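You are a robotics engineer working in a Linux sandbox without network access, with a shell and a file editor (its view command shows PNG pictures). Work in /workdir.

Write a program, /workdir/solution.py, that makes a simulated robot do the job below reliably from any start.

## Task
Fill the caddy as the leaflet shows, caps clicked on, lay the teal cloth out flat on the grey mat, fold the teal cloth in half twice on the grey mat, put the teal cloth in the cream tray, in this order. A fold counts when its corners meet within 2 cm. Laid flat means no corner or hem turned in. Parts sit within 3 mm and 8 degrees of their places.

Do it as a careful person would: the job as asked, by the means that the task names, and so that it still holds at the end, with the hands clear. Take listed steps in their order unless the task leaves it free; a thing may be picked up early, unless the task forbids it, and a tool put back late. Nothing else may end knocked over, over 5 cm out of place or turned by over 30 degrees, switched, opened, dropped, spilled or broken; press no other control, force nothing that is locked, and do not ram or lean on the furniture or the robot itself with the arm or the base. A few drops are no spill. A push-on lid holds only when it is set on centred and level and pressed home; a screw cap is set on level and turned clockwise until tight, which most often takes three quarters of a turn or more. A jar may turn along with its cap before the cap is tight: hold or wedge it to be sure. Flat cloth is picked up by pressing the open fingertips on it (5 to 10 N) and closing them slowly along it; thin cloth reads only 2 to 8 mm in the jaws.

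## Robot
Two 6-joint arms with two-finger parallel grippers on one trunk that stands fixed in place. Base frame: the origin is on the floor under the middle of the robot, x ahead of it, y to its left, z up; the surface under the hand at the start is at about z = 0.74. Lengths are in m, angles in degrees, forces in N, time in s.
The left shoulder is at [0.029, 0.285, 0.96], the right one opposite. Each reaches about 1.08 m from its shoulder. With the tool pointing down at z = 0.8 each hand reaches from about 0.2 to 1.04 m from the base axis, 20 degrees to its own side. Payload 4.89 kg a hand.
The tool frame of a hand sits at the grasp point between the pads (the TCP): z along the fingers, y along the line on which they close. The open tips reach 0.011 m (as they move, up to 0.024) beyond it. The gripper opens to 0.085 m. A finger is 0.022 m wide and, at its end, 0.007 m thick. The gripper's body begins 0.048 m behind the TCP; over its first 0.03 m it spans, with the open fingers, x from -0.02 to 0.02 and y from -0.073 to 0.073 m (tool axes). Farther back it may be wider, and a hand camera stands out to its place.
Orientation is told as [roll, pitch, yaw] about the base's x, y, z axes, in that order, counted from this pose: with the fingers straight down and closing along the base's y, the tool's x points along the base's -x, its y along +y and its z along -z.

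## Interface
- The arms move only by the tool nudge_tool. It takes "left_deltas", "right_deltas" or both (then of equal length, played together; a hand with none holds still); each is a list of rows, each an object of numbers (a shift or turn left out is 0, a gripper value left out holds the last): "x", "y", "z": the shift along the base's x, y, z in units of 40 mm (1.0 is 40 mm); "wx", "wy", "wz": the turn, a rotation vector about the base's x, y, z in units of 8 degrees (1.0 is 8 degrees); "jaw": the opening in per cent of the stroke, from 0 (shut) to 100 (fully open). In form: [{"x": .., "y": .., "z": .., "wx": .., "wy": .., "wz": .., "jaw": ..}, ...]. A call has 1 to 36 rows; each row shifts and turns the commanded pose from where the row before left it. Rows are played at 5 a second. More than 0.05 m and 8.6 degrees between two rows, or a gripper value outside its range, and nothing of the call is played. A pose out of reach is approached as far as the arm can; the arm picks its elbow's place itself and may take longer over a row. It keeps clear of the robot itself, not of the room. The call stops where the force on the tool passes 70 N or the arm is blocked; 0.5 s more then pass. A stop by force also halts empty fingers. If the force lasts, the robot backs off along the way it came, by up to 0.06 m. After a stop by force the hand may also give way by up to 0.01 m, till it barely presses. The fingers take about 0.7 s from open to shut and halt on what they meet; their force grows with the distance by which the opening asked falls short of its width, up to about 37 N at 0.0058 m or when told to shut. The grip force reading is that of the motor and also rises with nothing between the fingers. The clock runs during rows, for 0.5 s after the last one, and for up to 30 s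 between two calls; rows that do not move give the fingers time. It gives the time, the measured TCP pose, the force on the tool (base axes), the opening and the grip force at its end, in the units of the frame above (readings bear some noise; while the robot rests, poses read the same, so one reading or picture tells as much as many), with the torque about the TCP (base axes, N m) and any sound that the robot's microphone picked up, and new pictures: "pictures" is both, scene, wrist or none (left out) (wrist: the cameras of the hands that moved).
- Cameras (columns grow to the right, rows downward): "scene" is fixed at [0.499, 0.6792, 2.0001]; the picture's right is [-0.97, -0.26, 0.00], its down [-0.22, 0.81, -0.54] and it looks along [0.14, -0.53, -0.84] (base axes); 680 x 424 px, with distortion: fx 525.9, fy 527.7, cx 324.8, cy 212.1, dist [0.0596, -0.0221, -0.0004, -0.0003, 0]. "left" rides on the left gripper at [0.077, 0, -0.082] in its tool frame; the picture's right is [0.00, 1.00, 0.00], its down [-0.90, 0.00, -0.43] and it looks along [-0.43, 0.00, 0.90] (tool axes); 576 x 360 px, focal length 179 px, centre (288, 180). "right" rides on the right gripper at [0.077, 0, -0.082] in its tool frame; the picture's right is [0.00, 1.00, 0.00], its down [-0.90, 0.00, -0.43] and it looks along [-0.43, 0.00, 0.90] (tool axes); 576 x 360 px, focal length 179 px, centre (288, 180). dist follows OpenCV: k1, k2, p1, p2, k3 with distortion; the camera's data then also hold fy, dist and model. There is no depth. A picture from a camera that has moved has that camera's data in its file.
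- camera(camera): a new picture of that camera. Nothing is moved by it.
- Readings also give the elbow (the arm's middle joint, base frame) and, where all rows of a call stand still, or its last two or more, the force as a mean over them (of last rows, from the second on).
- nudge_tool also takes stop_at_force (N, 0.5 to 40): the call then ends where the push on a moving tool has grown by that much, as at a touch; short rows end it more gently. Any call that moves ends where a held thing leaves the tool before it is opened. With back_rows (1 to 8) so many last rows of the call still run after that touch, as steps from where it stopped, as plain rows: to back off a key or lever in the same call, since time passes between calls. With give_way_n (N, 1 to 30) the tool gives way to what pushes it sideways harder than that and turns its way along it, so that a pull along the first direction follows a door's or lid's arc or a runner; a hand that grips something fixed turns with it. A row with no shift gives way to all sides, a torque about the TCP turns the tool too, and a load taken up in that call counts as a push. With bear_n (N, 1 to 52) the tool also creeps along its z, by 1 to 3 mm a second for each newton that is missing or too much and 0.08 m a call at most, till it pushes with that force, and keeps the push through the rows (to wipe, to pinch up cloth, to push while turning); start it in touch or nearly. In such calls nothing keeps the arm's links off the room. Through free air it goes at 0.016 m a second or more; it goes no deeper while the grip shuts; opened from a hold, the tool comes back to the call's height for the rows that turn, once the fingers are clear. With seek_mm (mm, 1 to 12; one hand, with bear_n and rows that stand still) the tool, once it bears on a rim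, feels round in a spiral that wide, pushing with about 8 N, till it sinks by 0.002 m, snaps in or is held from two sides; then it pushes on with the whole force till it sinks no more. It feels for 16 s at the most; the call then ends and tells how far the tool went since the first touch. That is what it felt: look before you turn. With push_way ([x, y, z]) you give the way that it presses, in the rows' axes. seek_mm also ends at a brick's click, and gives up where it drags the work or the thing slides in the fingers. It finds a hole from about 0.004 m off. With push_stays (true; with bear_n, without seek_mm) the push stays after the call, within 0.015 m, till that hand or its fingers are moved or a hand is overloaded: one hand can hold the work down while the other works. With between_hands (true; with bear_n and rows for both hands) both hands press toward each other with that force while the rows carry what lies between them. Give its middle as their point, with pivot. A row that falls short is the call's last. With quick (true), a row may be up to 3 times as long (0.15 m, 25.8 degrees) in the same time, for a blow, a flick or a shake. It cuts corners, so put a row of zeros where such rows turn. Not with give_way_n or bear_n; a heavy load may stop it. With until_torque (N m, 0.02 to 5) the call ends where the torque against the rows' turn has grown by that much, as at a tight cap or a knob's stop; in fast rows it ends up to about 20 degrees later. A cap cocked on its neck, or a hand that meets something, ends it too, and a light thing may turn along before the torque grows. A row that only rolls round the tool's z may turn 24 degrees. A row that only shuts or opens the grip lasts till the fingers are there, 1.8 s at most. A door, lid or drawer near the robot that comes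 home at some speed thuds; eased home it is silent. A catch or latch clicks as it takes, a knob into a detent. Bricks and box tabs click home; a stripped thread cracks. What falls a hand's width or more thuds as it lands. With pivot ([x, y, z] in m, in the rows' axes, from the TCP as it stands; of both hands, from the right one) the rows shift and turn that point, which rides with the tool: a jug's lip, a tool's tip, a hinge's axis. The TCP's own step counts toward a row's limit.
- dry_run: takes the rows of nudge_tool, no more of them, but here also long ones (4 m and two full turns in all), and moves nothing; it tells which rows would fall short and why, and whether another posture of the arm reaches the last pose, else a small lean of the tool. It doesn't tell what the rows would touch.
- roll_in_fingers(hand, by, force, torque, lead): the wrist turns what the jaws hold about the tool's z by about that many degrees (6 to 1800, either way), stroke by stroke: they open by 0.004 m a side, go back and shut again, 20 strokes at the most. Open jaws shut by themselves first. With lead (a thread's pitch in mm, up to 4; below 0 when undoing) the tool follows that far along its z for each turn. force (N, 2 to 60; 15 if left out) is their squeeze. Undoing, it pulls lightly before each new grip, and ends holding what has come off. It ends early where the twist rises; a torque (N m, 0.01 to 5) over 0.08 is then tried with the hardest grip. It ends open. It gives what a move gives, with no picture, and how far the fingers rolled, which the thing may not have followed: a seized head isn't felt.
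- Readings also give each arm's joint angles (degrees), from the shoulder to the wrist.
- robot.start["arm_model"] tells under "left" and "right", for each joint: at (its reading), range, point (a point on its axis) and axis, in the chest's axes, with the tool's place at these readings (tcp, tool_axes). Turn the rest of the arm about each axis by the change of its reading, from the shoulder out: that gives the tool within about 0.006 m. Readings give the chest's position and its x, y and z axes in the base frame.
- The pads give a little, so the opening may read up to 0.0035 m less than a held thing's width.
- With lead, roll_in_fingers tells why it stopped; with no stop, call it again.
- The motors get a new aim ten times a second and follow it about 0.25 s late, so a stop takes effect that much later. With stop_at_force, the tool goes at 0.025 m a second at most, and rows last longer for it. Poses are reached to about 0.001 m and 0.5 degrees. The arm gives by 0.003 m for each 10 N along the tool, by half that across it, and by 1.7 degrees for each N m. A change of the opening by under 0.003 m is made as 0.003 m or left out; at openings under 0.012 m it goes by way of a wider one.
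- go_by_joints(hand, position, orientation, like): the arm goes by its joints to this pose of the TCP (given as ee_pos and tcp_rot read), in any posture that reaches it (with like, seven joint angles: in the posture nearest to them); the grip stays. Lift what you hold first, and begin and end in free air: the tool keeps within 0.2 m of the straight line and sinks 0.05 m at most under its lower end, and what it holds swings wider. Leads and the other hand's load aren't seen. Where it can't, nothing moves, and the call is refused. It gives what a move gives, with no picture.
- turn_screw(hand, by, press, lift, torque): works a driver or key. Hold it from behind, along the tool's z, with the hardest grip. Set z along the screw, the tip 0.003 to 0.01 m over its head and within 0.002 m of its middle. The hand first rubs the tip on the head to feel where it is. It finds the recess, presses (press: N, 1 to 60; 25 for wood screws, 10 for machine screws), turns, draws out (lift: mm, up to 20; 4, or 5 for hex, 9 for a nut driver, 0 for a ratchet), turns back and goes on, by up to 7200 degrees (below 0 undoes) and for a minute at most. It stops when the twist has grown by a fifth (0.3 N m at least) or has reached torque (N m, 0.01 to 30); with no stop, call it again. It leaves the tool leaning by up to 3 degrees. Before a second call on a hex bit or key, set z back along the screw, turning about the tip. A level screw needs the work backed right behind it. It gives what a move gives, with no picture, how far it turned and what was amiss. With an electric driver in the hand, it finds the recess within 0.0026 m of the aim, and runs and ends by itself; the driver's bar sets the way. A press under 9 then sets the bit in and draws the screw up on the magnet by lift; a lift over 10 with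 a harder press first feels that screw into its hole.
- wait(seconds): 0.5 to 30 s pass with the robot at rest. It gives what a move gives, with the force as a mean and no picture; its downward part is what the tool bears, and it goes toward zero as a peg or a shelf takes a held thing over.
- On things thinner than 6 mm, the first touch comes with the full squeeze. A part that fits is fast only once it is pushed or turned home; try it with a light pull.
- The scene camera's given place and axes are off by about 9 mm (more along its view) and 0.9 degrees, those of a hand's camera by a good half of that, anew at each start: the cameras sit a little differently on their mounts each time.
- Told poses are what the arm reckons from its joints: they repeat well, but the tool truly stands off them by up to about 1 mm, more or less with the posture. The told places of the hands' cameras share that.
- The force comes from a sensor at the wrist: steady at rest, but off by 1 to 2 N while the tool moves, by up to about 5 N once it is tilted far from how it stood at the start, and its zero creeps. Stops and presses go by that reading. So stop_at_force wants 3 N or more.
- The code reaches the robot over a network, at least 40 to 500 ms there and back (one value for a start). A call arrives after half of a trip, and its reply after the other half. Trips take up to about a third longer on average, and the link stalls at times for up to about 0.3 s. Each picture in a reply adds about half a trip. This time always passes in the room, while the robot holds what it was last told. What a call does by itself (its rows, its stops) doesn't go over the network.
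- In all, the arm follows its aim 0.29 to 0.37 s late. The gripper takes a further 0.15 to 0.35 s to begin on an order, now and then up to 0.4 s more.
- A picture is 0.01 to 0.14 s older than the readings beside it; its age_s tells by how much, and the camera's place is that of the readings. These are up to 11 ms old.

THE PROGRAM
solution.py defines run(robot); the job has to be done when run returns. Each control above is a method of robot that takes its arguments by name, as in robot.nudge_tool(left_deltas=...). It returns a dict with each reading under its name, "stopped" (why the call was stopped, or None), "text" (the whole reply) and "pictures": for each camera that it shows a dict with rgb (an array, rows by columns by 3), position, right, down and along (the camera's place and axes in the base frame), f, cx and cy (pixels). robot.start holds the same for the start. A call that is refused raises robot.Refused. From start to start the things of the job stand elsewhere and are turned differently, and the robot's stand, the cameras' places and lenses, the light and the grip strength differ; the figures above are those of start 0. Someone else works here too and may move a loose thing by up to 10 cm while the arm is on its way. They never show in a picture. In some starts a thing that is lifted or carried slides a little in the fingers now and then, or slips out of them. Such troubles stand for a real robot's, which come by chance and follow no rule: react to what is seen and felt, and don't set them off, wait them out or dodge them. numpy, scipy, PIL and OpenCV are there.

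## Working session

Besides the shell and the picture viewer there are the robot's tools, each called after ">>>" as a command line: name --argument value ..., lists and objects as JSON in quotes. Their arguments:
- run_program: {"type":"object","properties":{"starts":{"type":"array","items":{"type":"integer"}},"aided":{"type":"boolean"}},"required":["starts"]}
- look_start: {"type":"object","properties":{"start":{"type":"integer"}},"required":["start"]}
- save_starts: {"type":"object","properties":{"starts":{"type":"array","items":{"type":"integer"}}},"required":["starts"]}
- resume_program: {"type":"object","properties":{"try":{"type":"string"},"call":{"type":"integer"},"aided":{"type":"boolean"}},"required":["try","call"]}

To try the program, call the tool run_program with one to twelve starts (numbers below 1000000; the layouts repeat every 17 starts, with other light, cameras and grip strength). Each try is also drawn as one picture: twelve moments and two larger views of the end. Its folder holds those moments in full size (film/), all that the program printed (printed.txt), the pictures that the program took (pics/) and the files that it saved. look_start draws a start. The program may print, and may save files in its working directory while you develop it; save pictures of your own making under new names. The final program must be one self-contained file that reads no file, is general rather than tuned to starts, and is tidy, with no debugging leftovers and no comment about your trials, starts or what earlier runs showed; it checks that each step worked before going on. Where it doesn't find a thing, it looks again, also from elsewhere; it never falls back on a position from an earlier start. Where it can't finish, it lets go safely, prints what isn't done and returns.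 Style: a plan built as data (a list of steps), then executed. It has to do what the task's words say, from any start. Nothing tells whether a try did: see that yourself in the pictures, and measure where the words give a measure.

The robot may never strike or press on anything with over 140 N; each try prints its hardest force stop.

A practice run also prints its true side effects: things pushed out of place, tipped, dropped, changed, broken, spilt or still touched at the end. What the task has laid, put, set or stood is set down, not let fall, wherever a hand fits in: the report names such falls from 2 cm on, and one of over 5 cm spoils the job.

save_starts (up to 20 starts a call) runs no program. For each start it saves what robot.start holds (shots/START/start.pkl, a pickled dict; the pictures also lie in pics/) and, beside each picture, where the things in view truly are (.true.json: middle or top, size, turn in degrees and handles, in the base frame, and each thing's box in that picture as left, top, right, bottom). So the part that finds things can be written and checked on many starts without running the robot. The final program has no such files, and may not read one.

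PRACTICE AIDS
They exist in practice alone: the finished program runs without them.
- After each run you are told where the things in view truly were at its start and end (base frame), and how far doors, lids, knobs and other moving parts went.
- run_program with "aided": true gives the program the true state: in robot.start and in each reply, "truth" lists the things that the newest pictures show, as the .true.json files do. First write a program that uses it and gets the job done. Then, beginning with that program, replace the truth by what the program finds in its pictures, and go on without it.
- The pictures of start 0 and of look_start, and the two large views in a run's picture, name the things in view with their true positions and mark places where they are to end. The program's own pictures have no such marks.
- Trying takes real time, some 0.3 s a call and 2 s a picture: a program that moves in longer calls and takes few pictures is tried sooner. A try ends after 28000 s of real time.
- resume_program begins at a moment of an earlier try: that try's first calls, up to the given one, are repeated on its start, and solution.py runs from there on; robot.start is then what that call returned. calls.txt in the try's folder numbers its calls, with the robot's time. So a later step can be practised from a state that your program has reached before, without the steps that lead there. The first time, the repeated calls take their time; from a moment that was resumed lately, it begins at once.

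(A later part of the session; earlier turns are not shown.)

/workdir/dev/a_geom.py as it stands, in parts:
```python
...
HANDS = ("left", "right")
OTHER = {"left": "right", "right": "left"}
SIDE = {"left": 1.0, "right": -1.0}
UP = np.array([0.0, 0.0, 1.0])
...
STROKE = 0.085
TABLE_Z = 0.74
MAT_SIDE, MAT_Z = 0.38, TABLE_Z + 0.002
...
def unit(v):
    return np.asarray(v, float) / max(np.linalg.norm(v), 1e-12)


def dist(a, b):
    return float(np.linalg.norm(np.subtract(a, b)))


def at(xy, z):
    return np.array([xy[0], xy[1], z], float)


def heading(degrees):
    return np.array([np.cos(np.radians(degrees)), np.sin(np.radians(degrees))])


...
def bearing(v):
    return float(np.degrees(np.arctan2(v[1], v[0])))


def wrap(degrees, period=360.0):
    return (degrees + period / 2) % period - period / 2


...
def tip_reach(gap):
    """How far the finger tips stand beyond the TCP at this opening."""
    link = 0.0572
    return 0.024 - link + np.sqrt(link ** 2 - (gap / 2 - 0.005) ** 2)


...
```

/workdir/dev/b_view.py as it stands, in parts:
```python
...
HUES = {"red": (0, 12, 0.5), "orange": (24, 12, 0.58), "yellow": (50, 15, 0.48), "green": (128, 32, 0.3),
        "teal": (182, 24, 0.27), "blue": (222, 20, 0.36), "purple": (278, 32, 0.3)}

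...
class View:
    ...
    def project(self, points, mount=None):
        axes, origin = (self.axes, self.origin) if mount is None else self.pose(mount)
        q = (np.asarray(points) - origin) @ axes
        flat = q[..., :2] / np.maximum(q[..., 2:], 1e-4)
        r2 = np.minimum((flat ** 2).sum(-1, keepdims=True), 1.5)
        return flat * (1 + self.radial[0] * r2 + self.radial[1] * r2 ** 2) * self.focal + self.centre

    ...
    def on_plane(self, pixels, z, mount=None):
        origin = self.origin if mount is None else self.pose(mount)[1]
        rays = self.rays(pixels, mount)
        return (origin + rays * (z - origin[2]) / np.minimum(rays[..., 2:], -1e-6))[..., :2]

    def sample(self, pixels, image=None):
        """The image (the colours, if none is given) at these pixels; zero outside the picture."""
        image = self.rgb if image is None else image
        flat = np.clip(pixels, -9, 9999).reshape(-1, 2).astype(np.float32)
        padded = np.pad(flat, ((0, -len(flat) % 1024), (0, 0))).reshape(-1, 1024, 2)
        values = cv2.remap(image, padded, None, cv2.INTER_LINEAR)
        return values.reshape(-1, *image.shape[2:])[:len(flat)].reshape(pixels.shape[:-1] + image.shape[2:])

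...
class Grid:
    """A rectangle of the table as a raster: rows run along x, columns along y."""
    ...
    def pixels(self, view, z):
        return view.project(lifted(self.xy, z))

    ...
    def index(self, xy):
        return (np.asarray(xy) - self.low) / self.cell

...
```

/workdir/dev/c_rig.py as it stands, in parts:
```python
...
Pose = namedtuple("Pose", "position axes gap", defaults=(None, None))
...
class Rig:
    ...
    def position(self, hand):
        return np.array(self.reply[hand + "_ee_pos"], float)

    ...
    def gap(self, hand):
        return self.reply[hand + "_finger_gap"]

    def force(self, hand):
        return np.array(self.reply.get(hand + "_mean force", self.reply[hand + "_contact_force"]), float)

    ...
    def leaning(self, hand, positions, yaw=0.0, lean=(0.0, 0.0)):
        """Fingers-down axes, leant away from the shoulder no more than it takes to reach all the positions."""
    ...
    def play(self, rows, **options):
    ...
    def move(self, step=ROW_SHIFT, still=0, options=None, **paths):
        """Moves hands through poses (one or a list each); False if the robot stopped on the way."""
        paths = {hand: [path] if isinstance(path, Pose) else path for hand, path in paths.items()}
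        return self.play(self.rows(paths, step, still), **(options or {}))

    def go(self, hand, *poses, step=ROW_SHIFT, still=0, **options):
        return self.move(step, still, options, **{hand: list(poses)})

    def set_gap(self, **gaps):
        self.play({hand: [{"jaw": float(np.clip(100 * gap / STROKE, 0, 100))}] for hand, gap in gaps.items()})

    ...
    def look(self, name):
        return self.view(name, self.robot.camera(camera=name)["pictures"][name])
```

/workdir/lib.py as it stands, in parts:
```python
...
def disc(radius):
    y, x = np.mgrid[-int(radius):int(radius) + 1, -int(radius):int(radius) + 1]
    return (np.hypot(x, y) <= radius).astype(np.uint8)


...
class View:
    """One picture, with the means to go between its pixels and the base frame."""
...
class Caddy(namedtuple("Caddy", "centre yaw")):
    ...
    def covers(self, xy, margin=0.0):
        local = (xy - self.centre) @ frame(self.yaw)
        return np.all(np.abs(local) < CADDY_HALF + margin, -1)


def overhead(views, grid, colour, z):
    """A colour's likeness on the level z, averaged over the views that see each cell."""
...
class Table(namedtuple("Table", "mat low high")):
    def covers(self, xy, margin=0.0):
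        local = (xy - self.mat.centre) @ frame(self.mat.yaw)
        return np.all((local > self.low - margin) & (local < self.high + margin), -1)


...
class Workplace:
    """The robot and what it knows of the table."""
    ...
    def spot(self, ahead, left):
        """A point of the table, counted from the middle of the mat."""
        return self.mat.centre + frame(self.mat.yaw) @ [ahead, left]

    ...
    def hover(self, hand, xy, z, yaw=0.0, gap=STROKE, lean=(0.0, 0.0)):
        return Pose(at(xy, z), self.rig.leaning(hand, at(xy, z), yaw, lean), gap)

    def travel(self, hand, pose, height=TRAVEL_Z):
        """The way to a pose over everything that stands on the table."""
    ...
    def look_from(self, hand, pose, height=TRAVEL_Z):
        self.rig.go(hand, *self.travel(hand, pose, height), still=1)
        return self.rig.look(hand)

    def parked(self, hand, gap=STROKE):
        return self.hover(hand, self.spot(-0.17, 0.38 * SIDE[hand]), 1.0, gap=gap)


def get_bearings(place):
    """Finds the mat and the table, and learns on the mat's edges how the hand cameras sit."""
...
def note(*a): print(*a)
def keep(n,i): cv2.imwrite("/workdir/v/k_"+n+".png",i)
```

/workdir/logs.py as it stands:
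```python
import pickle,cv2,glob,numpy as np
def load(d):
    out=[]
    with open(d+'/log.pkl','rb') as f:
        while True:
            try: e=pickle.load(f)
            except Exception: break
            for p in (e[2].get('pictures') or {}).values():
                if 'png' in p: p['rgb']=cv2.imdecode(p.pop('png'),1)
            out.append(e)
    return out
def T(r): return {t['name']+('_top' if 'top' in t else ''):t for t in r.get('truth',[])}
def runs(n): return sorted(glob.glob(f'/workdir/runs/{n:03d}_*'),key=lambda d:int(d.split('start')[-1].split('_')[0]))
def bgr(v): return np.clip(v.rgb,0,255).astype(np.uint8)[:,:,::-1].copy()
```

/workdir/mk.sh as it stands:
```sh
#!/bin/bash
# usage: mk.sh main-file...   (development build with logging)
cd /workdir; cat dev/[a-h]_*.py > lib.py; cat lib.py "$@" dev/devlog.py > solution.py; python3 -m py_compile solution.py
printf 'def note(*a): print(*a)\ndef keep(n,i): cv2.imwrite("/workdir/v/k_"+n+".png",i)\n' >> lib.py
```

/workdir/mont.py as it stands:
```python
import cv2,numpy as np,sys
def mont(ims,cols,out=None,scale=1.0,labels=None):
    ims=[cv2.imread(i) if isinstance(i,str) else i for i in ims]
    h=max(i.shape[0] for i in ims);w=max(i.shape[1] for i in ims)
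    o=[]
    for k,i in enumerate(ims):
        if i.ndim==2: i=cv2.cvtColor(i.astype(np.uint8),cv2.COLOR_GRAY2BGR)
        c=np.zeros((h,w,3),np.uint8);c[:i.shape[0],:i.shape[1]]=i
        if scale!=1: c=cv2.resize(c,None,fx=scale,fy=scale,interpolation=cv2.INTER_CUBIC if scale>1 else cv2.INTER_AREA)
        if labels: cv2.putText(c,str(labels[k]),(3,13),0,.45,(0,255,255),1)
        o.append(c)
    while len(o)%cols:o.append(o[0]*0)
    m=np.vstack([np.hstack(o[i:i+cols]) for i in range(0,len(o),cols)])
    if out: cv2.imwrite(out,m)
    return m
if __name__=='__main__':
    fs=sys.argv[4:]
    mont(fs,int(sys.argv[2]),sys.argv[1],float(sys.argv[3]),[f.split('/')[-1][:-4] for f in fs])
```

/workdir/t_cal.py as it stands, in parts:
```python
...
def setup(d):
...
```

View /workdir/start0/pics/000_scene.png

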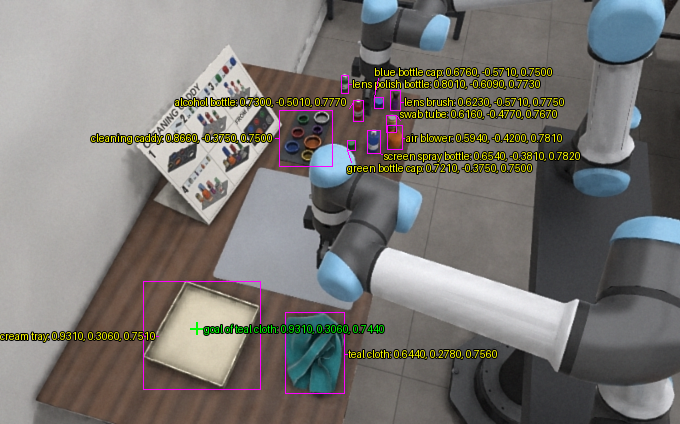

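```bash
cd /workdir && ls runs/003_start0 runs/003_start0/film runs/003_start0/pics | head -80; cat dev/lib0.py dev/e2.py; cat runs/003_start0/printed.txt | cut -c1-250 | head -50
```

```text
runs/003_start0:
calls.txt
film
film.png
log.pkl
pics
printed.txt
solution.py

runs/003_start0/film:
00_0s.png
01_5s.png
02_15s.png
03_15s.png
04_17s.png
05_22s.png
06_26s.png
07_34s.png
08_40s.png
09_40s.png
10_45s.png
11_45s.png

runs/003_start0/pics:
000_left.json
000_left.png
000_right.json
000_right.png
000_scene.json
000_scene.png
008_left.json
008_left.png
008_scene.json
008_scene.png
012_right.json
012_right.png
012_scene.json
012_scene.png
014_right.json
014_right.png
016_right.json
016_right.png
018_right.json
018_right.png
020_right.json
020_right.png
028_left.json
028_left.png
028_scene.json
028_scene.png
import numpy as np, cv2, pickle, time
from scipy.spatial.transform import Rotation as Rot
R0=np.diag([-1.,1,-1])
def ori(roll=0,pitch=0,yaw=0): return Rot.from_euler('xyz',[roll,pitch,yaw],degrees=True).as_matrix()@R0
class B:
    def __init__(s,robot):
        s.r=robot; s.last=robot.start; s.log=[]; s.n=0
    def pos(s,h): return np.array(s.last[h+'_ee_pos'])
    def rot(s,h): return ori(*s.last[h+'_tcp_rot'])
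    def rows(s,h,p,R=None,jaw=None,step=.04,n=None):
        d=np.array(p)-s.pos(h); w=Rot.from_matrix(R@s.rot(h).T).as_rotvec(degrees=True) if R is not None else np.zeros(3)
        n=n or max(1,int(np.ceil(max(np.linalg.norm(d)/step,np.linalg.norm(w)/8))))
        row=dict(zip(['x','y','z','wx','wy','wz'],[float(v) for v in np.r_[d/n/.04,w/n/8]]))
        if jaw is not None: row['jaw']=jaw
        return [dict(row) for _ in range(n)]
    def call(s,name,**k):
        t=time.time()
        s.last=getattr(s.r,name)(**k); s.n+=1
        s.log.append((name,k,{a:b for a,b in s.last.items()}))
        return s.last
    def go(s,h,p,R=None,jaw=None,step=.04,n=None,still=0,**k):
        rows=s.rows(h,p,R,jaw,step,n)+[{} for _ in range(still)]
        while len(rows)>36:
            s.call('nudge_tool',**{h+'_deltas':rows[:36]}); rows=rows[36:]
        r=s.call('nudge_tool',**{h+'_deltas':rows},**k)
        s.show(h); return r
    def go2(s,pl,pr,Rl=None,Rr=None,jl=None,jr=None,step=.04,n=None,still=0,**k):
        n=n or max(len(s.rows('left',pl,Rl,jl,step)),len(s.rows('right',pr,Rr,jr,step)))
        z=[{} for _ in range(still)]
        r=s.call('nudge_tool',left_deltas=s.rows('left',pl,Rl,jl,n=n)+z,right_deltas=s.rows('right',pr,Rr,jr,n=n)+z,**k)
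        s.show('left'); s.show('right'); return r
    def jaw(s,h,j,**k):
        r=s.call('nudge_tool',**{h+'_deltas':[{'jaw':j}]},**k); s.show(h); return r
    def show(s,h):
        r=s.last
        print(s.n,r['time'],h,r[h+'_ee_pos'],r[h+'_tcp_rot'],'F',r[h+'_contact_force'],'gap',r[h+'_finger_gap'],r[h+'_grasp_force'],r['stopped'] or '',r.get('sound',''))
    def save(s,name='log.pkl'): pickle.dump([('start',{},s.r.start)]+s.log,open(name,'wb'))
def T(r):
    out={}
    for t in r.get('truth',[]): out[t['name']+('_top' if 'top' in t else '')]=t
    return out
def tip(gap): return .024-(.0572-np.sqrt(.0572**2-(gap/2-.005)**2))
def aim(z,x):
    z=np.array(z,float);z/=np.linalg.norm(z);x=np.array(x,float);x-=z*(x@z);x/=np.linalg.norm(x)
    return np.c_[x,np.cross(z,x),z]
def cloth(b):
    t=T(b.last).get('teal cloth')
    if t: print('   cloth',t['own_corners'],t['lies_open'],t['top_z'])
    return t
def pinch(b,h,xy,yaw=0,jaw=40,z0=.742,force=7,R=None):
    R=ori(0,0,yaw) if R is None else R
    b.go(h,[xy[0],xy[1],.88],R,jaw=jaw)
    b.go(h,[xy[0],xy[1],z0+.024+.012],R,step=.03)
    b.go(h,[xy[0],xy[1],z0+.024-.01],R,step=.004,stop_at_force=4)
    rows=[{}]*3+[{'jaw':float(j)} for j in np.linspace(jaw,0,8)[1:]]+[{}]*3
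    b.call('nudge_tool',**{h+'_deltas':rows},bear_n=force); b.show(h)
def run(robot):
    b=B(robot); t=T(robot.start)
    try:
        m=np.array(t['grey mat_top']['top']); c=t['teal cloth']; k=np.array(c['centre'])
        b.go('right',[m[0]-.2,m[1]-.36,1.0],ori())
        oc=np.array(c['own_corners']); i=np.argmax(np.linalg.norm(oc[:,:2]-k[:2],axis=1)); p=oc[i]; print(i,p)
        d=(k-p)[:2]; d/=np.linalg.norm(d)
        yaw=(np.degrees(np.arctan2(d[1],d[0]))+90)%180-90
        pinch(b,'left',p[:2]+d*.015,yaw,z0=.74)
        b.go('left',b.pos('left')+[0,0,.1],pictures='both',step=.02); cloth(b)
        b.go('left',b.pos('left')+[0,0,.3])
        H=np.array([m[0]-.05,m[1]+.02,1.24])
        b.go('left',H,ori())
        b.go('right',H+[-.17,-.2,-.30],aim([.6,.7,.1],[0,0,1]),still=2,pictures='both'); cloth(b)
        for yaw in (-50,-100,50,100):
            b.go('left',H,ori(0,0,yaw),still=4); b.call('camera',camera='right'); cloth(b); b.last=b.log[-2][2]
        b.go('right',[m[0]-.2,m[1]-.36,1.0],ori())
        b.go('left',[m[0],m[1]-.2,1.2],ori(0,0,0))
        b.go('left',[m[0],m[1]+.23,.785],ori(0,0,0),step=.025)
        b.jaw('left',50)
        b.go('left',[m[0],m[1]+.23,.95],ori(0,0,0))
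        b.go('left',[m[0]+.04,m[1],.95],ori(0,0,0),jaw=100,pictures='both'); cloth(b)
    finally: b.save()
1 1.3 right [0.5827, -0.3956, 0.9998] [0.1, -0.1, 0.0] F [-0.2, 0.7, 0.0] gap 0.0853 0.0  
0 [0.587 0.367 0.769]
2 3.6 left [0.5951, 0.3546, 0.88] [-0.2, 0.1, -57.4] F [1.1, 0.1, 0.7] gap 0.0339 0.0  
3 5.1 left [0.5955, 0.3544, 0.7761] [0.2, 0.1, -57.3] F [0.3, 0.4, 0.2] gap 0.0339 0.1  
4 6.6 left [0.595, 0.3541, 0.7663] [0.3, 0.1, -57.3] F [0.3, 0.1, 2.5] gap 0.0339 0.1 stopped in row 5 (left hand): the force on the tool changed by as much as was asked; the commanded pose now lies on the row's line, as far along as the tool got 
5 15.1 left [0.5959, 0.3544, 0.7672] [0.3, -0.3, -57.1] F [1.4, 0.6, 6.9] gap 0.0035 4.9  
6 16.8 left [0.5949, 0.3542, 0.8649] [0.3, -0.2, -57.1] F [0.3, 0.0, -0.4] gap 0.0017 36.8  
   cloth [[0.586, 0.368, 0.842], [0.638, 0.316, 0.741], [0.737, 0.243, 0.741], [0.65, 0.384, 0.742]] 0.28 0.863
7 19.1 left [0.5946, 0.3546, 1.1639] [0.2, -0.2, -57.1] F [0.3, -0.1, -0.7] gap 0.0017 36.7  
8 21.9 left [0.7106, 0.0416, 1.2273] [-0.4, -0.2, -8.7] F [-0.1, 0.2, -0.5] gap 0.0017 37.2  
9 25.9 right [0.5668, -0.2447, 0.9495] [76.5, 73.8, -37.6] F [0.4, 1.7, 0.8] gap 0.0853 0.1  
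   cloth [[0.695, 0.044, 1.205], [0.719, 0.005, 0.945], [0.805, 0.026, 0.837], [0.716, -0.009, 0.976]] 0.11 1.223
10 26.9 left [0.7109, 0.037, 1.2271] [-0.1, -0.8, -12.3] F [0.6, 0.2, -0.4] gap 0.0017 37.0  
   cloth [[0.696, 0.041, 1.205], [0.718, -0.001, 0.945], [0.802, 0.007, 0.837], [0.713, -0.015, 0.977]] 0.1 1.223
12 27.9 left [0.7114, 0.0352, 1.2268] [-0.3, -0.9, -16.9] F [0.9, 0.2, -0.2] gap 0.0017 37.5  
   cloth [[0.697, 0.04, 1.204], [0.721, -0.006, 0.945], [0.802, 0.0, 0.837], [0.716, -0.02, 0.976]] 0.1 1.222
14 28.9 left [0.7119, 0.0334, 1.2263] [-0.4, -1.0, -13.1] F [0.7, 0.5, -0.3] gap 0.0017 36.7  
   cloth [[0.697, 0.037, 1.204], [0.728, -0.007, 0.945], [0.804, 0.012, 0.836], [0.724, -0.021, 0.976]] 0.1 1.222
16 30.1 left [0.7119, 0.031, 1.2264] [-0.6, -1.3, -5.7] F [0.7, -0.1, -0.3] gap 0.0017 36.7  
   cloth [[0.697, 0.033, 1.204], [0.73, -0.006, 0.945], [0.804, 0.023, 0.835], [0.73, -0.021, 0.976]] 0.1 1.222
18 34.3 right [0.5827, -0.3945, 1.0011] [-0.1, -0.2, 0.0] F [-0.5, 0.6, 0.1] gap 0.0853 0.0  
19 35.2 left [0.7114, 0.0276, 1.2248] [-0.6, -1.3, -5.3] F [0.4, 0.6, 0.0] gap 0.0017 36.9  
20 39.9 left [0.7839, 0.1964, 0.7854] [-0.3, -0.1, -0.3] F [0.4, -0.2, 0.4] gap 0.0017 36.5  
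21 41.4 left [0.7839, 0.1963, 0.7853] [-0.3, -0.1, 0.1] F [0.4, 0.0, 0.0] gap 0.0423 0.2  
22 43.1 left [0.7828, 0.1946, 0.9493] [0.1, 0.0, -0.3] F [0.1, -0.3, -0.4] gap 0.0423 0.0  
23 45.1 left [0.8234, -0.0358, 0.9499] [0.0, -0.1, 0.2] F [0.4, 1.1, 0.1] gap 0.0853 0.0  
   cloth [[0.762, 0.218, 0.763], [0.753, 0.14, 0.747], [0.819, 0.057, 0.747], [0.735, 0.149, 0.743]] 0.24 0.786
```

```bash
cd /workdir && python3 mont.py v/a.png 3 0.8 runs/003_start{0,4,7}/pics/028_left.png runs/003_start{15,0,4}/pics/012_right.png 2>&1 | tail -2; ls runs/003_start4/pics runs/003_start7/pics runs/003_start15/pics | grep png | tr '\n' ' '; ls runs/002_start0/pics | grep png | tr '\n' ' '
```

```text
          ^^^^^^^
AttributeError: 'NoneType' object has no attribute 'shape'
000_left.png 000_right.png 000_scene.png 008_left.png 008_scene.png 011_right.png 011_scene.png 013_right.png 016_right.png 019_right.png 021_right.png 029_left.png 029_scene.png 000_left.png 000_right.png 000_scene.png 008_left.png 008_scene.png 011_right.png 011_scene.png 013_right.png 016_right.png 019_right.png 021_right.png 029_left.png 029_scene.png 000_left.png 000_right.png 000_scene.png 008_left.png 008_scene.png 012_right.png 012_scene.png 014_right.png 017_right.png 020_right.png 022_right.png 030_left.png 030_scene.png 000_left.png 000_right.png 000_scene.png 001_right.png 002_right.png 003_right.png 005_right.png 007_right.png 009_right.png 011_left.png 013_left.png 014_left.png 015_left.png 
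```

View /workdir/runs/003_start4/film.png

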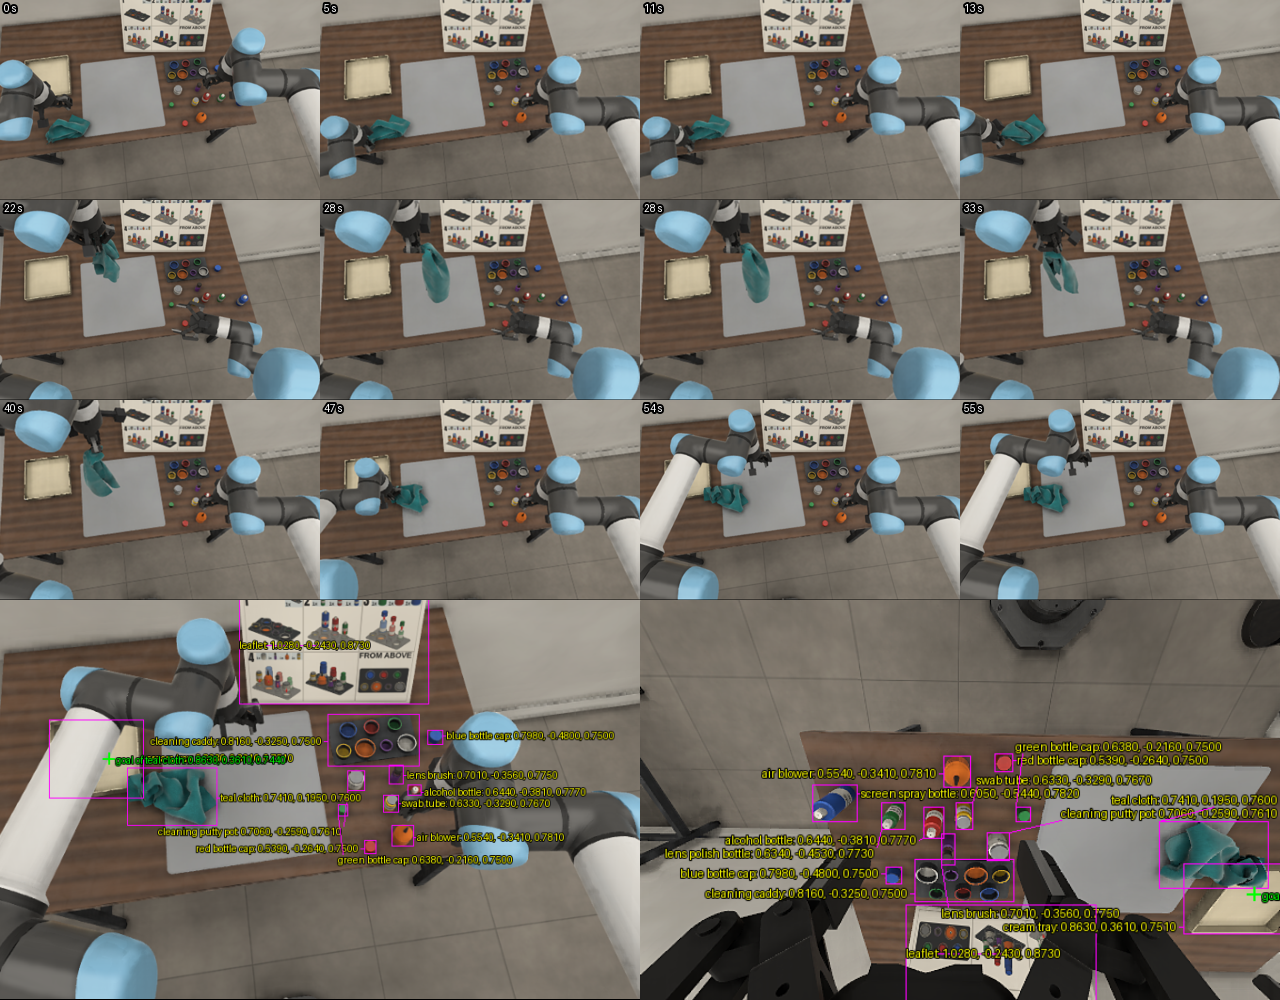

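```bash
cd /workdir && python3 - <<'E'
from mont import *
import cv2,numpy as np
fs=['runs/003_start0/pics/028_left.png','runs/003_start4/pics/029_left.png','runs/003_start7/pics/029_left.png','runs/003_start15/pics/030_left.png','runs/003_start0/pics/014_right.png','runs/003_start15/pics/014_right.png','runs/003_start7/pics/013_right.png','runs/002_start0/pics/013_left.png','runs/002_start0/pics/015_left.png']
o=[]
for f in fs:
    i=cv2.imread(f); h=cv2.cvtColor(i,cv2.COLOR_BGR2HSV); m=((abs(h[...,0].astype(int)-91)<12)&(h[...,1]>90)&(h[...,2]>30)).astype(np.uint8)
    n,l,st,c=cv2.connectedComponentsWithStats(m); k=1+np.argmax(st[1:,4]); x,y,w,hh=st[k,:4]; r=max(w,hh)//2+10; cx,cy=x+w//2,y+hh//2
    p=cv2.copyMakeBorder(i,300,300,300,300,cv2.BORDER_CONSTANT)[cy+300-r:cy+300+r,cx+300-r:cx+300+r]
    o.append(cv2.resize(p,(420,420),interpolation=cv2.INTER_CUBIC))
mont(o,3,'v/a.png')
E
```

```text
[ WARN:0@0.034] global loadsave.cpp:275 findDecoder imread_('runs/003_start7/pics/029_left.png'): can't open/read file: check file path/integrity
Traceback (most recent call last):
  File "<stdin>", line 6, in <module>
cv2.error: OpenCV(4.12.0) /io/opencv/modules/imgproc/src/color.cpp:199: error: (-215:Assertion failed) !_src.empty() in function 'cvtColor'
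```

View /workdir/v/a.png

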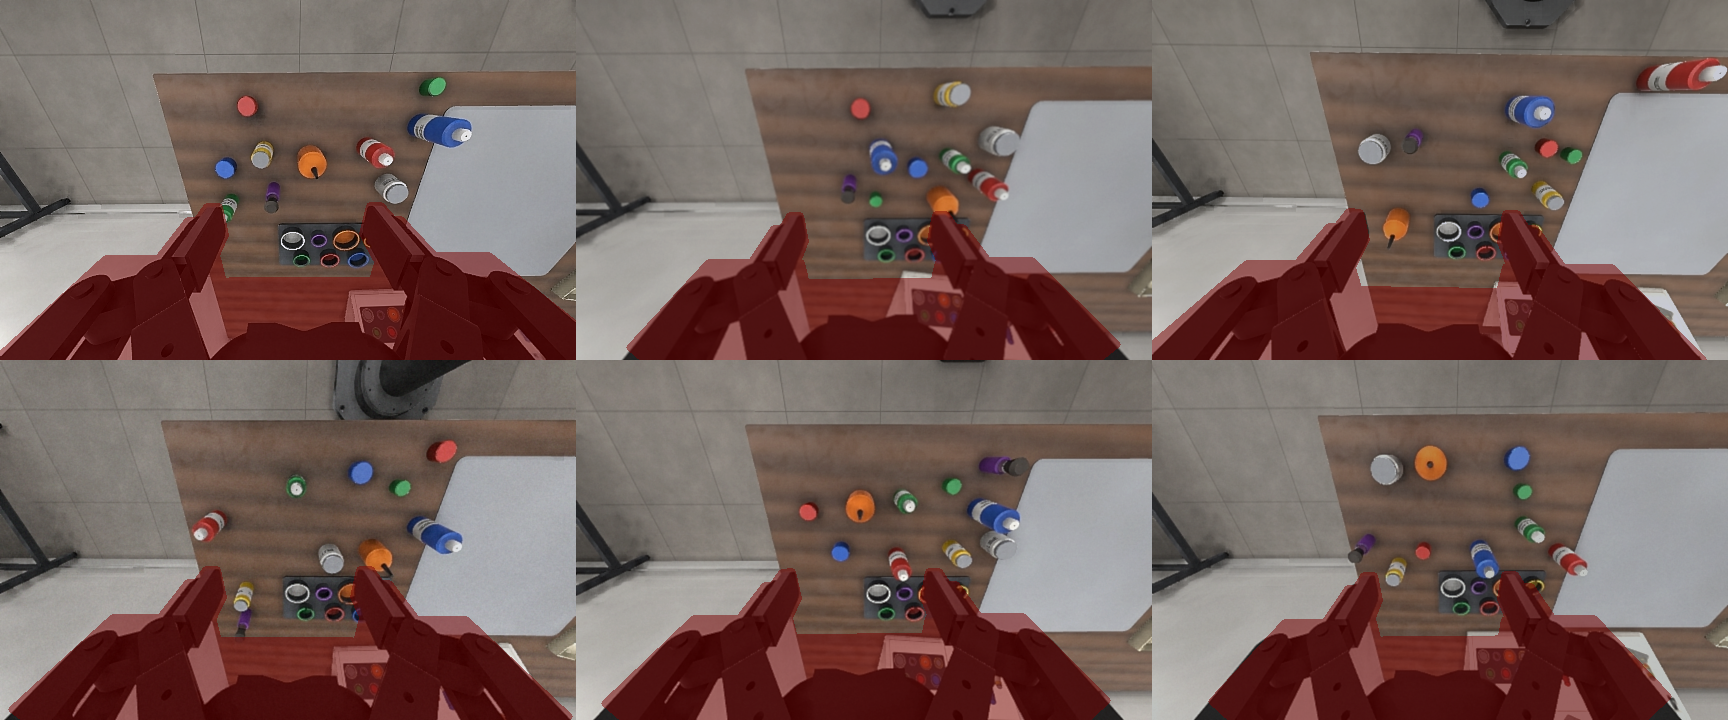

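```bash
cd /workdir && cat >> mont.py <<'E'
def tealcrop(i,size=400,pad=10):
    i=cv2.imread(i) if isinstance(i,str) else i
    h=cv2.cvtColor(i,cv2.COLOR_BGR2HSV); m=((abs(h[...,0].astype(int)-91)<12)&(h[...,1]>80)&(h[...,2]>30)).astype(np.uint8)
    m=cv2.morphologyEx(m,cv2.MORPH_OPEN,np.ones((3,3),np.uint8))
    n,l,st,c=cv2.connectedComponentsWithStats(m)
    if n<2: return cv2.resize(i,(size,size))
    k=1+np.argmax(st[1:,4]); x,y,w,hh=st[k,:4]; r=max(w,hh)//2+pad; cx,cy=x+w//2,y+hh//2
    p=cv2.copyMakeBorder(i,400,400,400,400,cv2.BORDER_CONSTANT)[cy+400-r:cy+400+r,cx+400-r:cx+400+r]
    return cv2.resize(p,(size,size),interpolation=cv2.INTER_CUBIC)
E
python3 - <<'E'
from mont import *
fs=['runs/003_start0/pics/028_left.png','runs/003_start4/pics/029_left.png','runs/003_start7/pics/030_left.png','runs/003_start15/pics/029_left.png','runs/003_start0/pics/014_right.png','runs/003_start15/pics/013_right.png','runs/003_start7/pics/014_right.png','runs/002_start0/pics/013_left.png','runs/002_start0/pics/015_left.png']
mont([tealcrop(f) for f in fs],3,'v/a.png')
E
```

```text
(no output)
```

View /workdir/v/a.png

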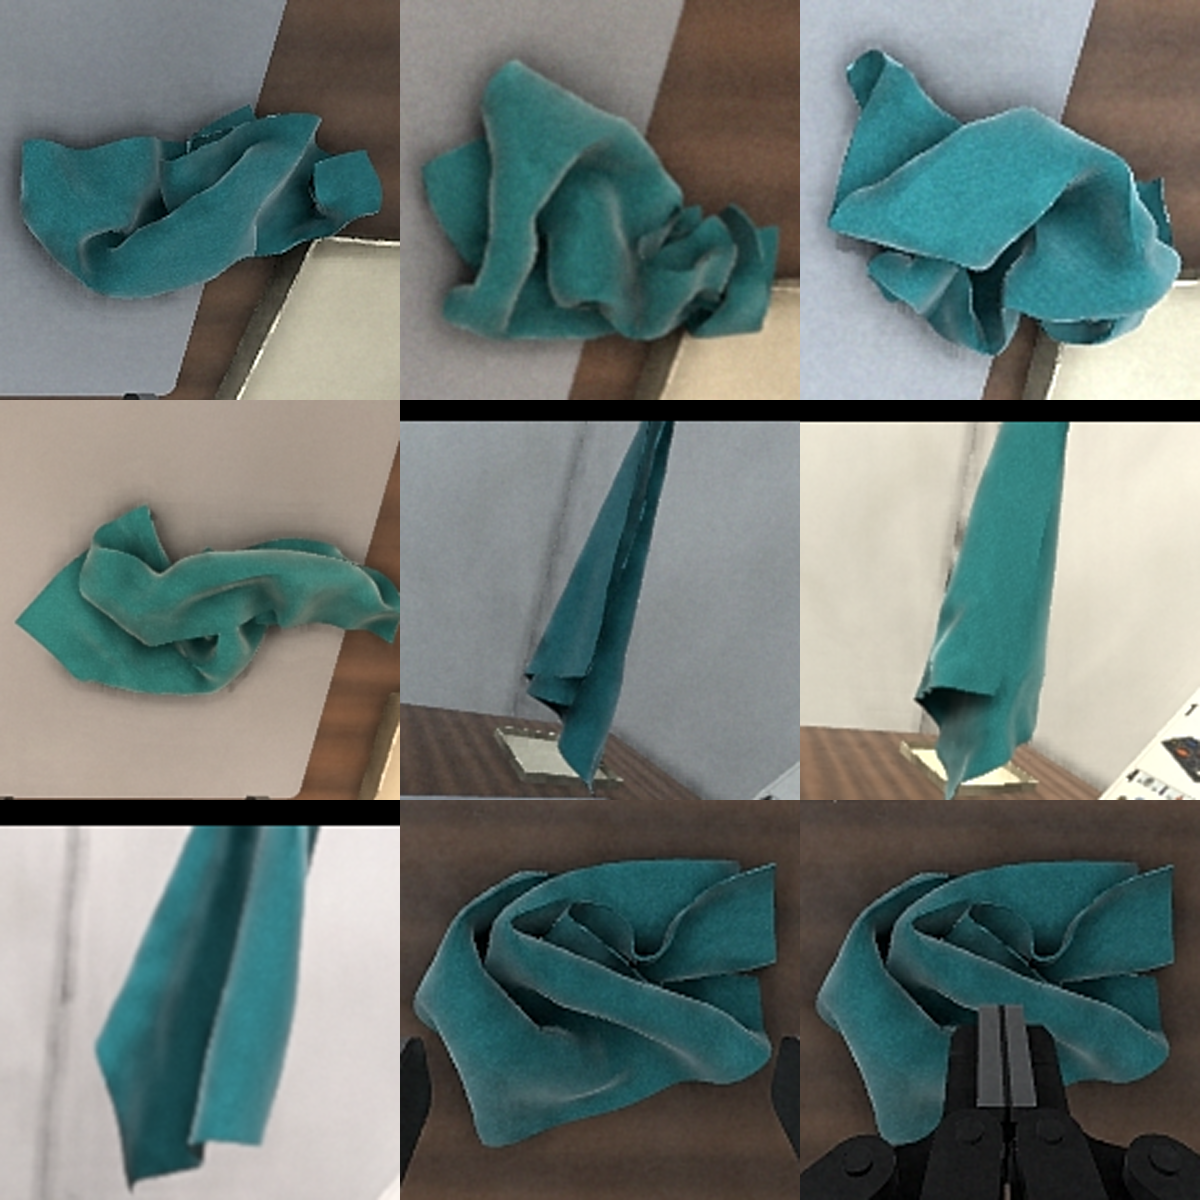

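```bash
cd /workdir && python3 - <<'E'
import cv2,numpy as np,glob
from lib import *
from t_cal import setup
import logs
# hue statistics of the cloth and of the robot's blue caps after colour gain
for d in logs.runs(6):
    try:
        out=setup(d)
    except Exception as e:
        print(e);continue
    L,rig=out[0],out[1]
    hs=[]
    for n,k,r in L:
        for c,p in (r.get('pictures') or {}).items():
            if c!='left': continue
            v=View(p,rig.cameras[c],.085)
            h,s,val=cv2.split(cv2.cvtColor(cv2.GaussianBlur(v.rgb,(0,0),1),cv2.COLOR_RGB2HSV))
            m=(abs(h-190)<30)&(s>.3)&(val>25)&(v.clear>0)
            m=cv2.erode(m.astype(np.uint8),disc(2))>0
            hs.append(np.c_[h[m],s[m],val[m]])
    hs=np.vstack(hs)
    print(d[-8:],np.histogram(hs[:,0],np.arange(160,221,4))[0], np.percentile(hs[:,1],[2,50,98]).round(2), np.percentile(hs[:,2],[2,50,98]).round())
E
cat t_cal.py | head -30
```

```text
6_start1 [    0     0     0     0    10 22217 15707    20     0     0     0     0
     0     3     1] [0.36 0.59 0.67] [ 55.  99. 129.]
6_start7 [    0     0     0     0    72 26601 14157    23     0     0     0     0
     0     0     7] [0.34 0.58 0.67] [ 48. 105. 140.]
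_start15 [    0     0     0    13   579 44715  1345     0     0     0     0     0
     0     0     0] [0.35 0.58 0.64] [ 58. 105. 129.]
_start16 [    0     0     0     0   744 33812  9064     0     0     0     0     0
     0     0     0] [0.35 0.58 0.64] [ 69. 102. 133.]
_start30 [    0     0     0     4    62 10164  9757    17     0     0     0     0
     0     0     0] [0.34 0.57 0.7 ] [ 46. 104. 134.]
_start40 [    0     0     0     0    38 29712 13299    20     0     0     0     0
     0     0     0] [0.34 0.54 0.65] [ 50. 102. 135.]
from lib import *
from logs import *
def setup(d):
    L=load(d)
    class R: start=L[0][2]
    rig=Rig(R)
    mat=find_mat([rig.view(n,p) for n,p in R.start['pictures'].items()])
    out={}
    for h in HANDS:
        vs=[rig.view(h,e[2]['pictures'][h]) for e in L[1:6]]
        m=calibrate(rig.cameras[h],vs,mat); out[h]=(vs,m,calibrate.fit)
    return L,rig,out
if __name__=='__main__':
  np.set_printoptions(precision=4,suppress=True,linewidth=150)
  for d in runs(6):
    L,rig,out=setup(d); t=T(L[0][2])
    for h in HANDS:
        vs,m,f=out[h]
        print(d[-7:],h,(m.centre-t['grey mat_top']['top'][:2])*1e3,round(m.yaw,3),round(f.x[9],4),len(f.fun),np.median(np.abs(f.fun)).round(3),np.sqrt(np.diag(np.linalg.inv(f.jac.T@f.jac)))[:3]*.15e3)
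```

```bash
cd /workdir && sed -i 's/"teal": (182, 24, 0.27)/"teal": (183, 13, 0.26)/' dev/b_view.py && cat > dev/g_cloth.py <<'E'
# ---------------------------------------------------------------- seeing the cloth

CLOTH_SIDE = 0.28
CLOTH_Z = MAT_Z + 0.001
Tip = namedtuple("Tip", "xy inward angle hems")


class Outline:
    """The cloth's silhouette on the table, as a closed line of evenly spaced points."""
    STEP = 0.002

    def __init__(self, grid, likeness):
        self.grid = grid
        labels, count = ndimage.label(cv2.morphologyEx((likeness > 0.5).astype(np.uint8), cv2.MORPH_OPEN, disc(1.5)))
        self.mask = ndimage.binary_fill_holes(labels == 1 + np.argmax(np.bincount(labels.ravel(), minlength=2)[1:]))
        self.area = self.mask.sum() * grid.cell ** 2
        if self.area < 0.001:
            self.points = None
            return
        self.centre = grid.xy[self.mask].mean(0)
        line = max(cv2.findContours(self.mask.astype(np.uint8), cv2.RETR_EXTERNAL, cv2.CHAIN_APPROX_NONE)[0], key=len)
        line = ndimage.gaussian_filter1d(grid.low + line[:, 0, ::-1] * grid.cell, 1.0, axis=0, mode="wrap")
        if cv2.contourArea(line.astype(np.float32), oriented=True) < 0:
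            line = line[::-1]
        way = np.r_[0, np.cumsum(np.linalg.norm(np.diff(line, axis=0), axis=1))]
        self.points = np.column_stack([np.interp(np.arange(0, way[-1], self.STEP), way, line[:, k]) for k in (0, 1)])

    def along(self, index, length):
        return self.points[(index + int(round(length / self.STEP))) % len(self.points)]

    def tip(self, index, length=0.03):
        xy = self.points[index]
        hems = [unit(self.along(index, s * length) - self.along(index, s * 0.004)) for s in (1, -1)]
        angle = (bearing(hems[1]) - bearing(hems[0])) % 360
        return Tip(xy, heading(bearing(hems[0]) + angle / 2), angle, hems)

    def end(self, way, slack=0.02):
        """The sharpest point among those that lie farthest this way."""
        reach = self.points @ way
        near = np.flatnonzero(reach > reach.max() - slack)
        return self.tip(min(near, key=lambda k: self.tip(k, 0.016).angle - 1500 * reach[k]))


def see_cloth(place, views, around=None, reach=0.3):
    grid = place.grid(0.002) if around is None else Grid(around - reach, around + reach, 0.001)
    outline = Outline(grid, overhead(views, grid, "teal", CLOTH_Z))
    return outline if outline.points is not None else None


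def show(name, view, outline, marks=(), around=None, reach=0.25):  #DEV
    around = outline.centre if around is None else around  #DEV
    grid = Grid(around - reach, around + reach, reach / 200)  #DEV
    image = np.clip(view.sample(grid.pixels(view, CLOTH_Z)), 0, 255).astype(np.uint8)[..., ::-1].copy()  #DEV
    dot = lambda xy: tuple(int(v) for v in np.round(grid.index(xy))[::-1])  #DEV
    if outline is not None:  #DEV
        for p in outline.points[::3]: cv2.circle(image, dot(p), 0, (0, 255, 255))  #DEV
    for p in marks: cv2.circle(image, dot(p), 3, (0, 0, 255), -1)  #DEV
    t = getattr(globals().get('SPY'), 'truth', {}).get('teal cloth')  #DEV
    for k, p in enumerate(t['own_corners'] if t else []):  #DEV
        q = view.on_plane(view.project(np.array(p)), CLOTH_Z)  #DEV
        cv2.circle(image, dot(q), 4, (255, 0, 255), 1); cv2.putText(image, str(k), dot(q + [0, .008]), 0, .4, (255, 0, 255))  #DEV
    keep(name, image[::-1, ::-1])  #DEV


E
cat > dev/h_handle.py <<'E'
# ---------------------------------------------------------------- handling the cloth

PINCH_GAP = 0.034
TIPS = tip_reach(0.0)


def look_over(place, hand, xy, z=0.93):
    return place.look_from(hand, place.hover(hand, xy + [0.04, 0.0], z), z)


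def closing_along(way, about=0.0):
    """The yaw at which the fingers close along this direction."""
    return about + wrap(bearing(way) - 90 - about, 180)


def pinch(place, hand, xy, yaw, gap=PINCH_GAP, force=7, lean=(0.0, 0.0)):
    """Presses the open finger tips on the cloth and closes them along it."""
    rig = place.rig
    axes = rig.leaning(hand, [at(xy, 0.76), at(xy, 0.84)], yaw, lean)

    def tips_at(z):
        return at(xy, z) - tip_reach(gap) * axes[:, 2]

    rig.go(hand, *place.travel(hand, Pose(tips_at(0.8), axes, gap), 0.86))
    rig.go(hand, Pose(tips_at(MAT_Z + 0.014)), step=0.02, still=1)
    rig.go(hand, Pose(tips_at(TABLE_Z - 0.01)), step=0.004, stop_at_force=4)
    closing = [{"jaw": float(100 * g / STROKE)} for g in np.linspace(gap, 0, 8)[1:]]
    rig.play({hand: [{}] * 3 + closing + [{}] * 3}, bear_n=force, push_way=[0, 0, -1])
    rig.go(hand, Pose(rig.position(hand) + 0.012 * UP), step=0.006, still=2)
    return rig.gap(hand)


def holding(place, hand, xy, height, yaw, lean=(0.0, 0.0)):
    """The pose with the shut finger tips so high over this point of the mat."""
    tips = at(xy, MAT_Z + height)
    axes = place.rig.leaning(hand, tips + TIPS * UP, yaw, lean)
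    return Pose(tips - TIPS * axes[:, 2], axes)


def yaw_of(rig, hand):
    return bearing(rig.axes(hand)[:, 1]) - 90


def release(place, *hands, gap=0.04):
    rig = place.rig
    rig.set_gap(**{hand: gap for hand in hands})
    rig.move(0.02, **{hand: Pose(rig.position(hand) + 0.08 * UP) for hand in hands})


E
cat > dev/x_c1.py <<'E'
def trail(place, hand):
    rig, s = place.rig, SIDE[hand]
    yaw = yaw_of(rig, hand)
    here = rig.position(hand)
    rig.go(hand, holding(place, hand, here[:2], 0.25, yaw), holding(place, hand, place.spot(-0.08, -0.12 * s), 0.43, yaw), still=3)
    rig.look('scene')
    rig.go(hand, holding(place, hand, place.spot(-0.08, -0.12 * s), 0.39, yaw),
           holding(place, hand, place.spot(-0.08, 0.19 * s), 0.1, yaw), holding(place, hand, place.spot(-0.08, 0.26 * s), 0.1, yaw), step=0.025)
    other = OTHER[hand]
    view = look_over(place, other, place.spot(-0.08, -0.07 * s), 0.9)
    outline = see_cloth(place, [view], place.spot(-0.08, 0))
    tip = outline.end(np.array([0, -s]))
    note('tip', tip, dist(at(tip.xy, MAT_Z), rig.position(hand) - TIPS * UP))
    show('trail', view, outline, [tip.xy], place.spot(-0.08, 0.03 * s))
    return outline, tip

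def put_down(place, hand):
    rig = place.rig
    rig.go(hand, holding(place, hand, rig.position(hand)[:2], 0.015, yaw_of(rig, hand)), step=0.025)
    release(place, hand)
    rig.go(hand, *place.travel(hand, place.parked(hand)))

def run(robot):
    place=Workplace(robot); rig=place.rig
    get_bearings(place)
    rig.move(**{h: place.parked(h) for h in HANDS})
    view=look_over(place,'left',place.spot(-.12,.3),.95)
    o=see_cloth(place,[view]); o=see_cloth(place,[view],o.centre)
    ks=[k for k in range(len(o.points)) if place.table.covers(o.points[k],-.02)]
    tip=o.tip(min(ks,key=lambda k:abs(o.tip(k,.016).angle)+abs(o.tip(k).angle-90)))
    show('heap',view,o,[tip.xy]); note(tip)
    note('gap',pinch(place,'left',tip.xy+.018*tip.inward,closing_along(tip.inward)))
    o,tip=trail(place,'left')
    note('gap',pinch(place,'right',tip.xy+.018*tip.inward,closing_along(tip.inward)))
    put_down(place,'left')
    o,tip=trail(place,'right')
    note('gap',pinch(place,'left',tip.xy+.018*tip.inward,closing_along(tip.inward)))
    put_down(place,'right')
    o,tip=trail(place,'left')
    k=int(np.argmin(np.linalg.norm(o.points-tip.xy,axis=1)))
    opts=[o.tip((k+int(s*.055/o.STEP))%len(o.points),.015) for s in (1,-1)]
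    hem=min(opts,key=lambda t:abs(t.angle-180)); note(opts)
    note('gap',pinch(place,'right',hem.xy+.014*hem.inward,closing_along(hem.inward)))
    def both(x,h,w): return {hd:holding(place,hd,place.spot(x,w/2*SIDE[hd]),h,yaw_of(rig,hd)) for hd in HANDS}
    w=dist(rig.position('left'),rig.position('right')); note('w',w)
    rig.move(**both(0.05,.28,w-.03),still=3); note(rig.force('left'),rig.force('right'))
    for ww in np.arange(w-.02,.37,.01):
        rig.move(**both(0.05,.28,ww),still=3); f=rig.force('right')[1]-rig.force('left')[1]; note('stretch',ww,f,rig.gap('left'),rig.gap('right'))
        if f>3: break
    rig.look('scene')
    ww-=.01
    rig.move(.025,**both(0.05,.22,ww)); rig.move(.025,**both(-.15,.03,ww));rig.move(.025,**both(-.18,.015,ww))
    release(place,'right')
    view=look_over(place,'right',place.spot(0,-.05),.93)
    o=see_cloth(place,[view],place.spot(-.05,0)); tip=o.end(np.array([1.,0])); note(tip)
    show('triangle',view,o,[tip.xy],place.spot(-.05,0))
E
./mk.sh dev/x_c1.py
```

```text
(no output)
```

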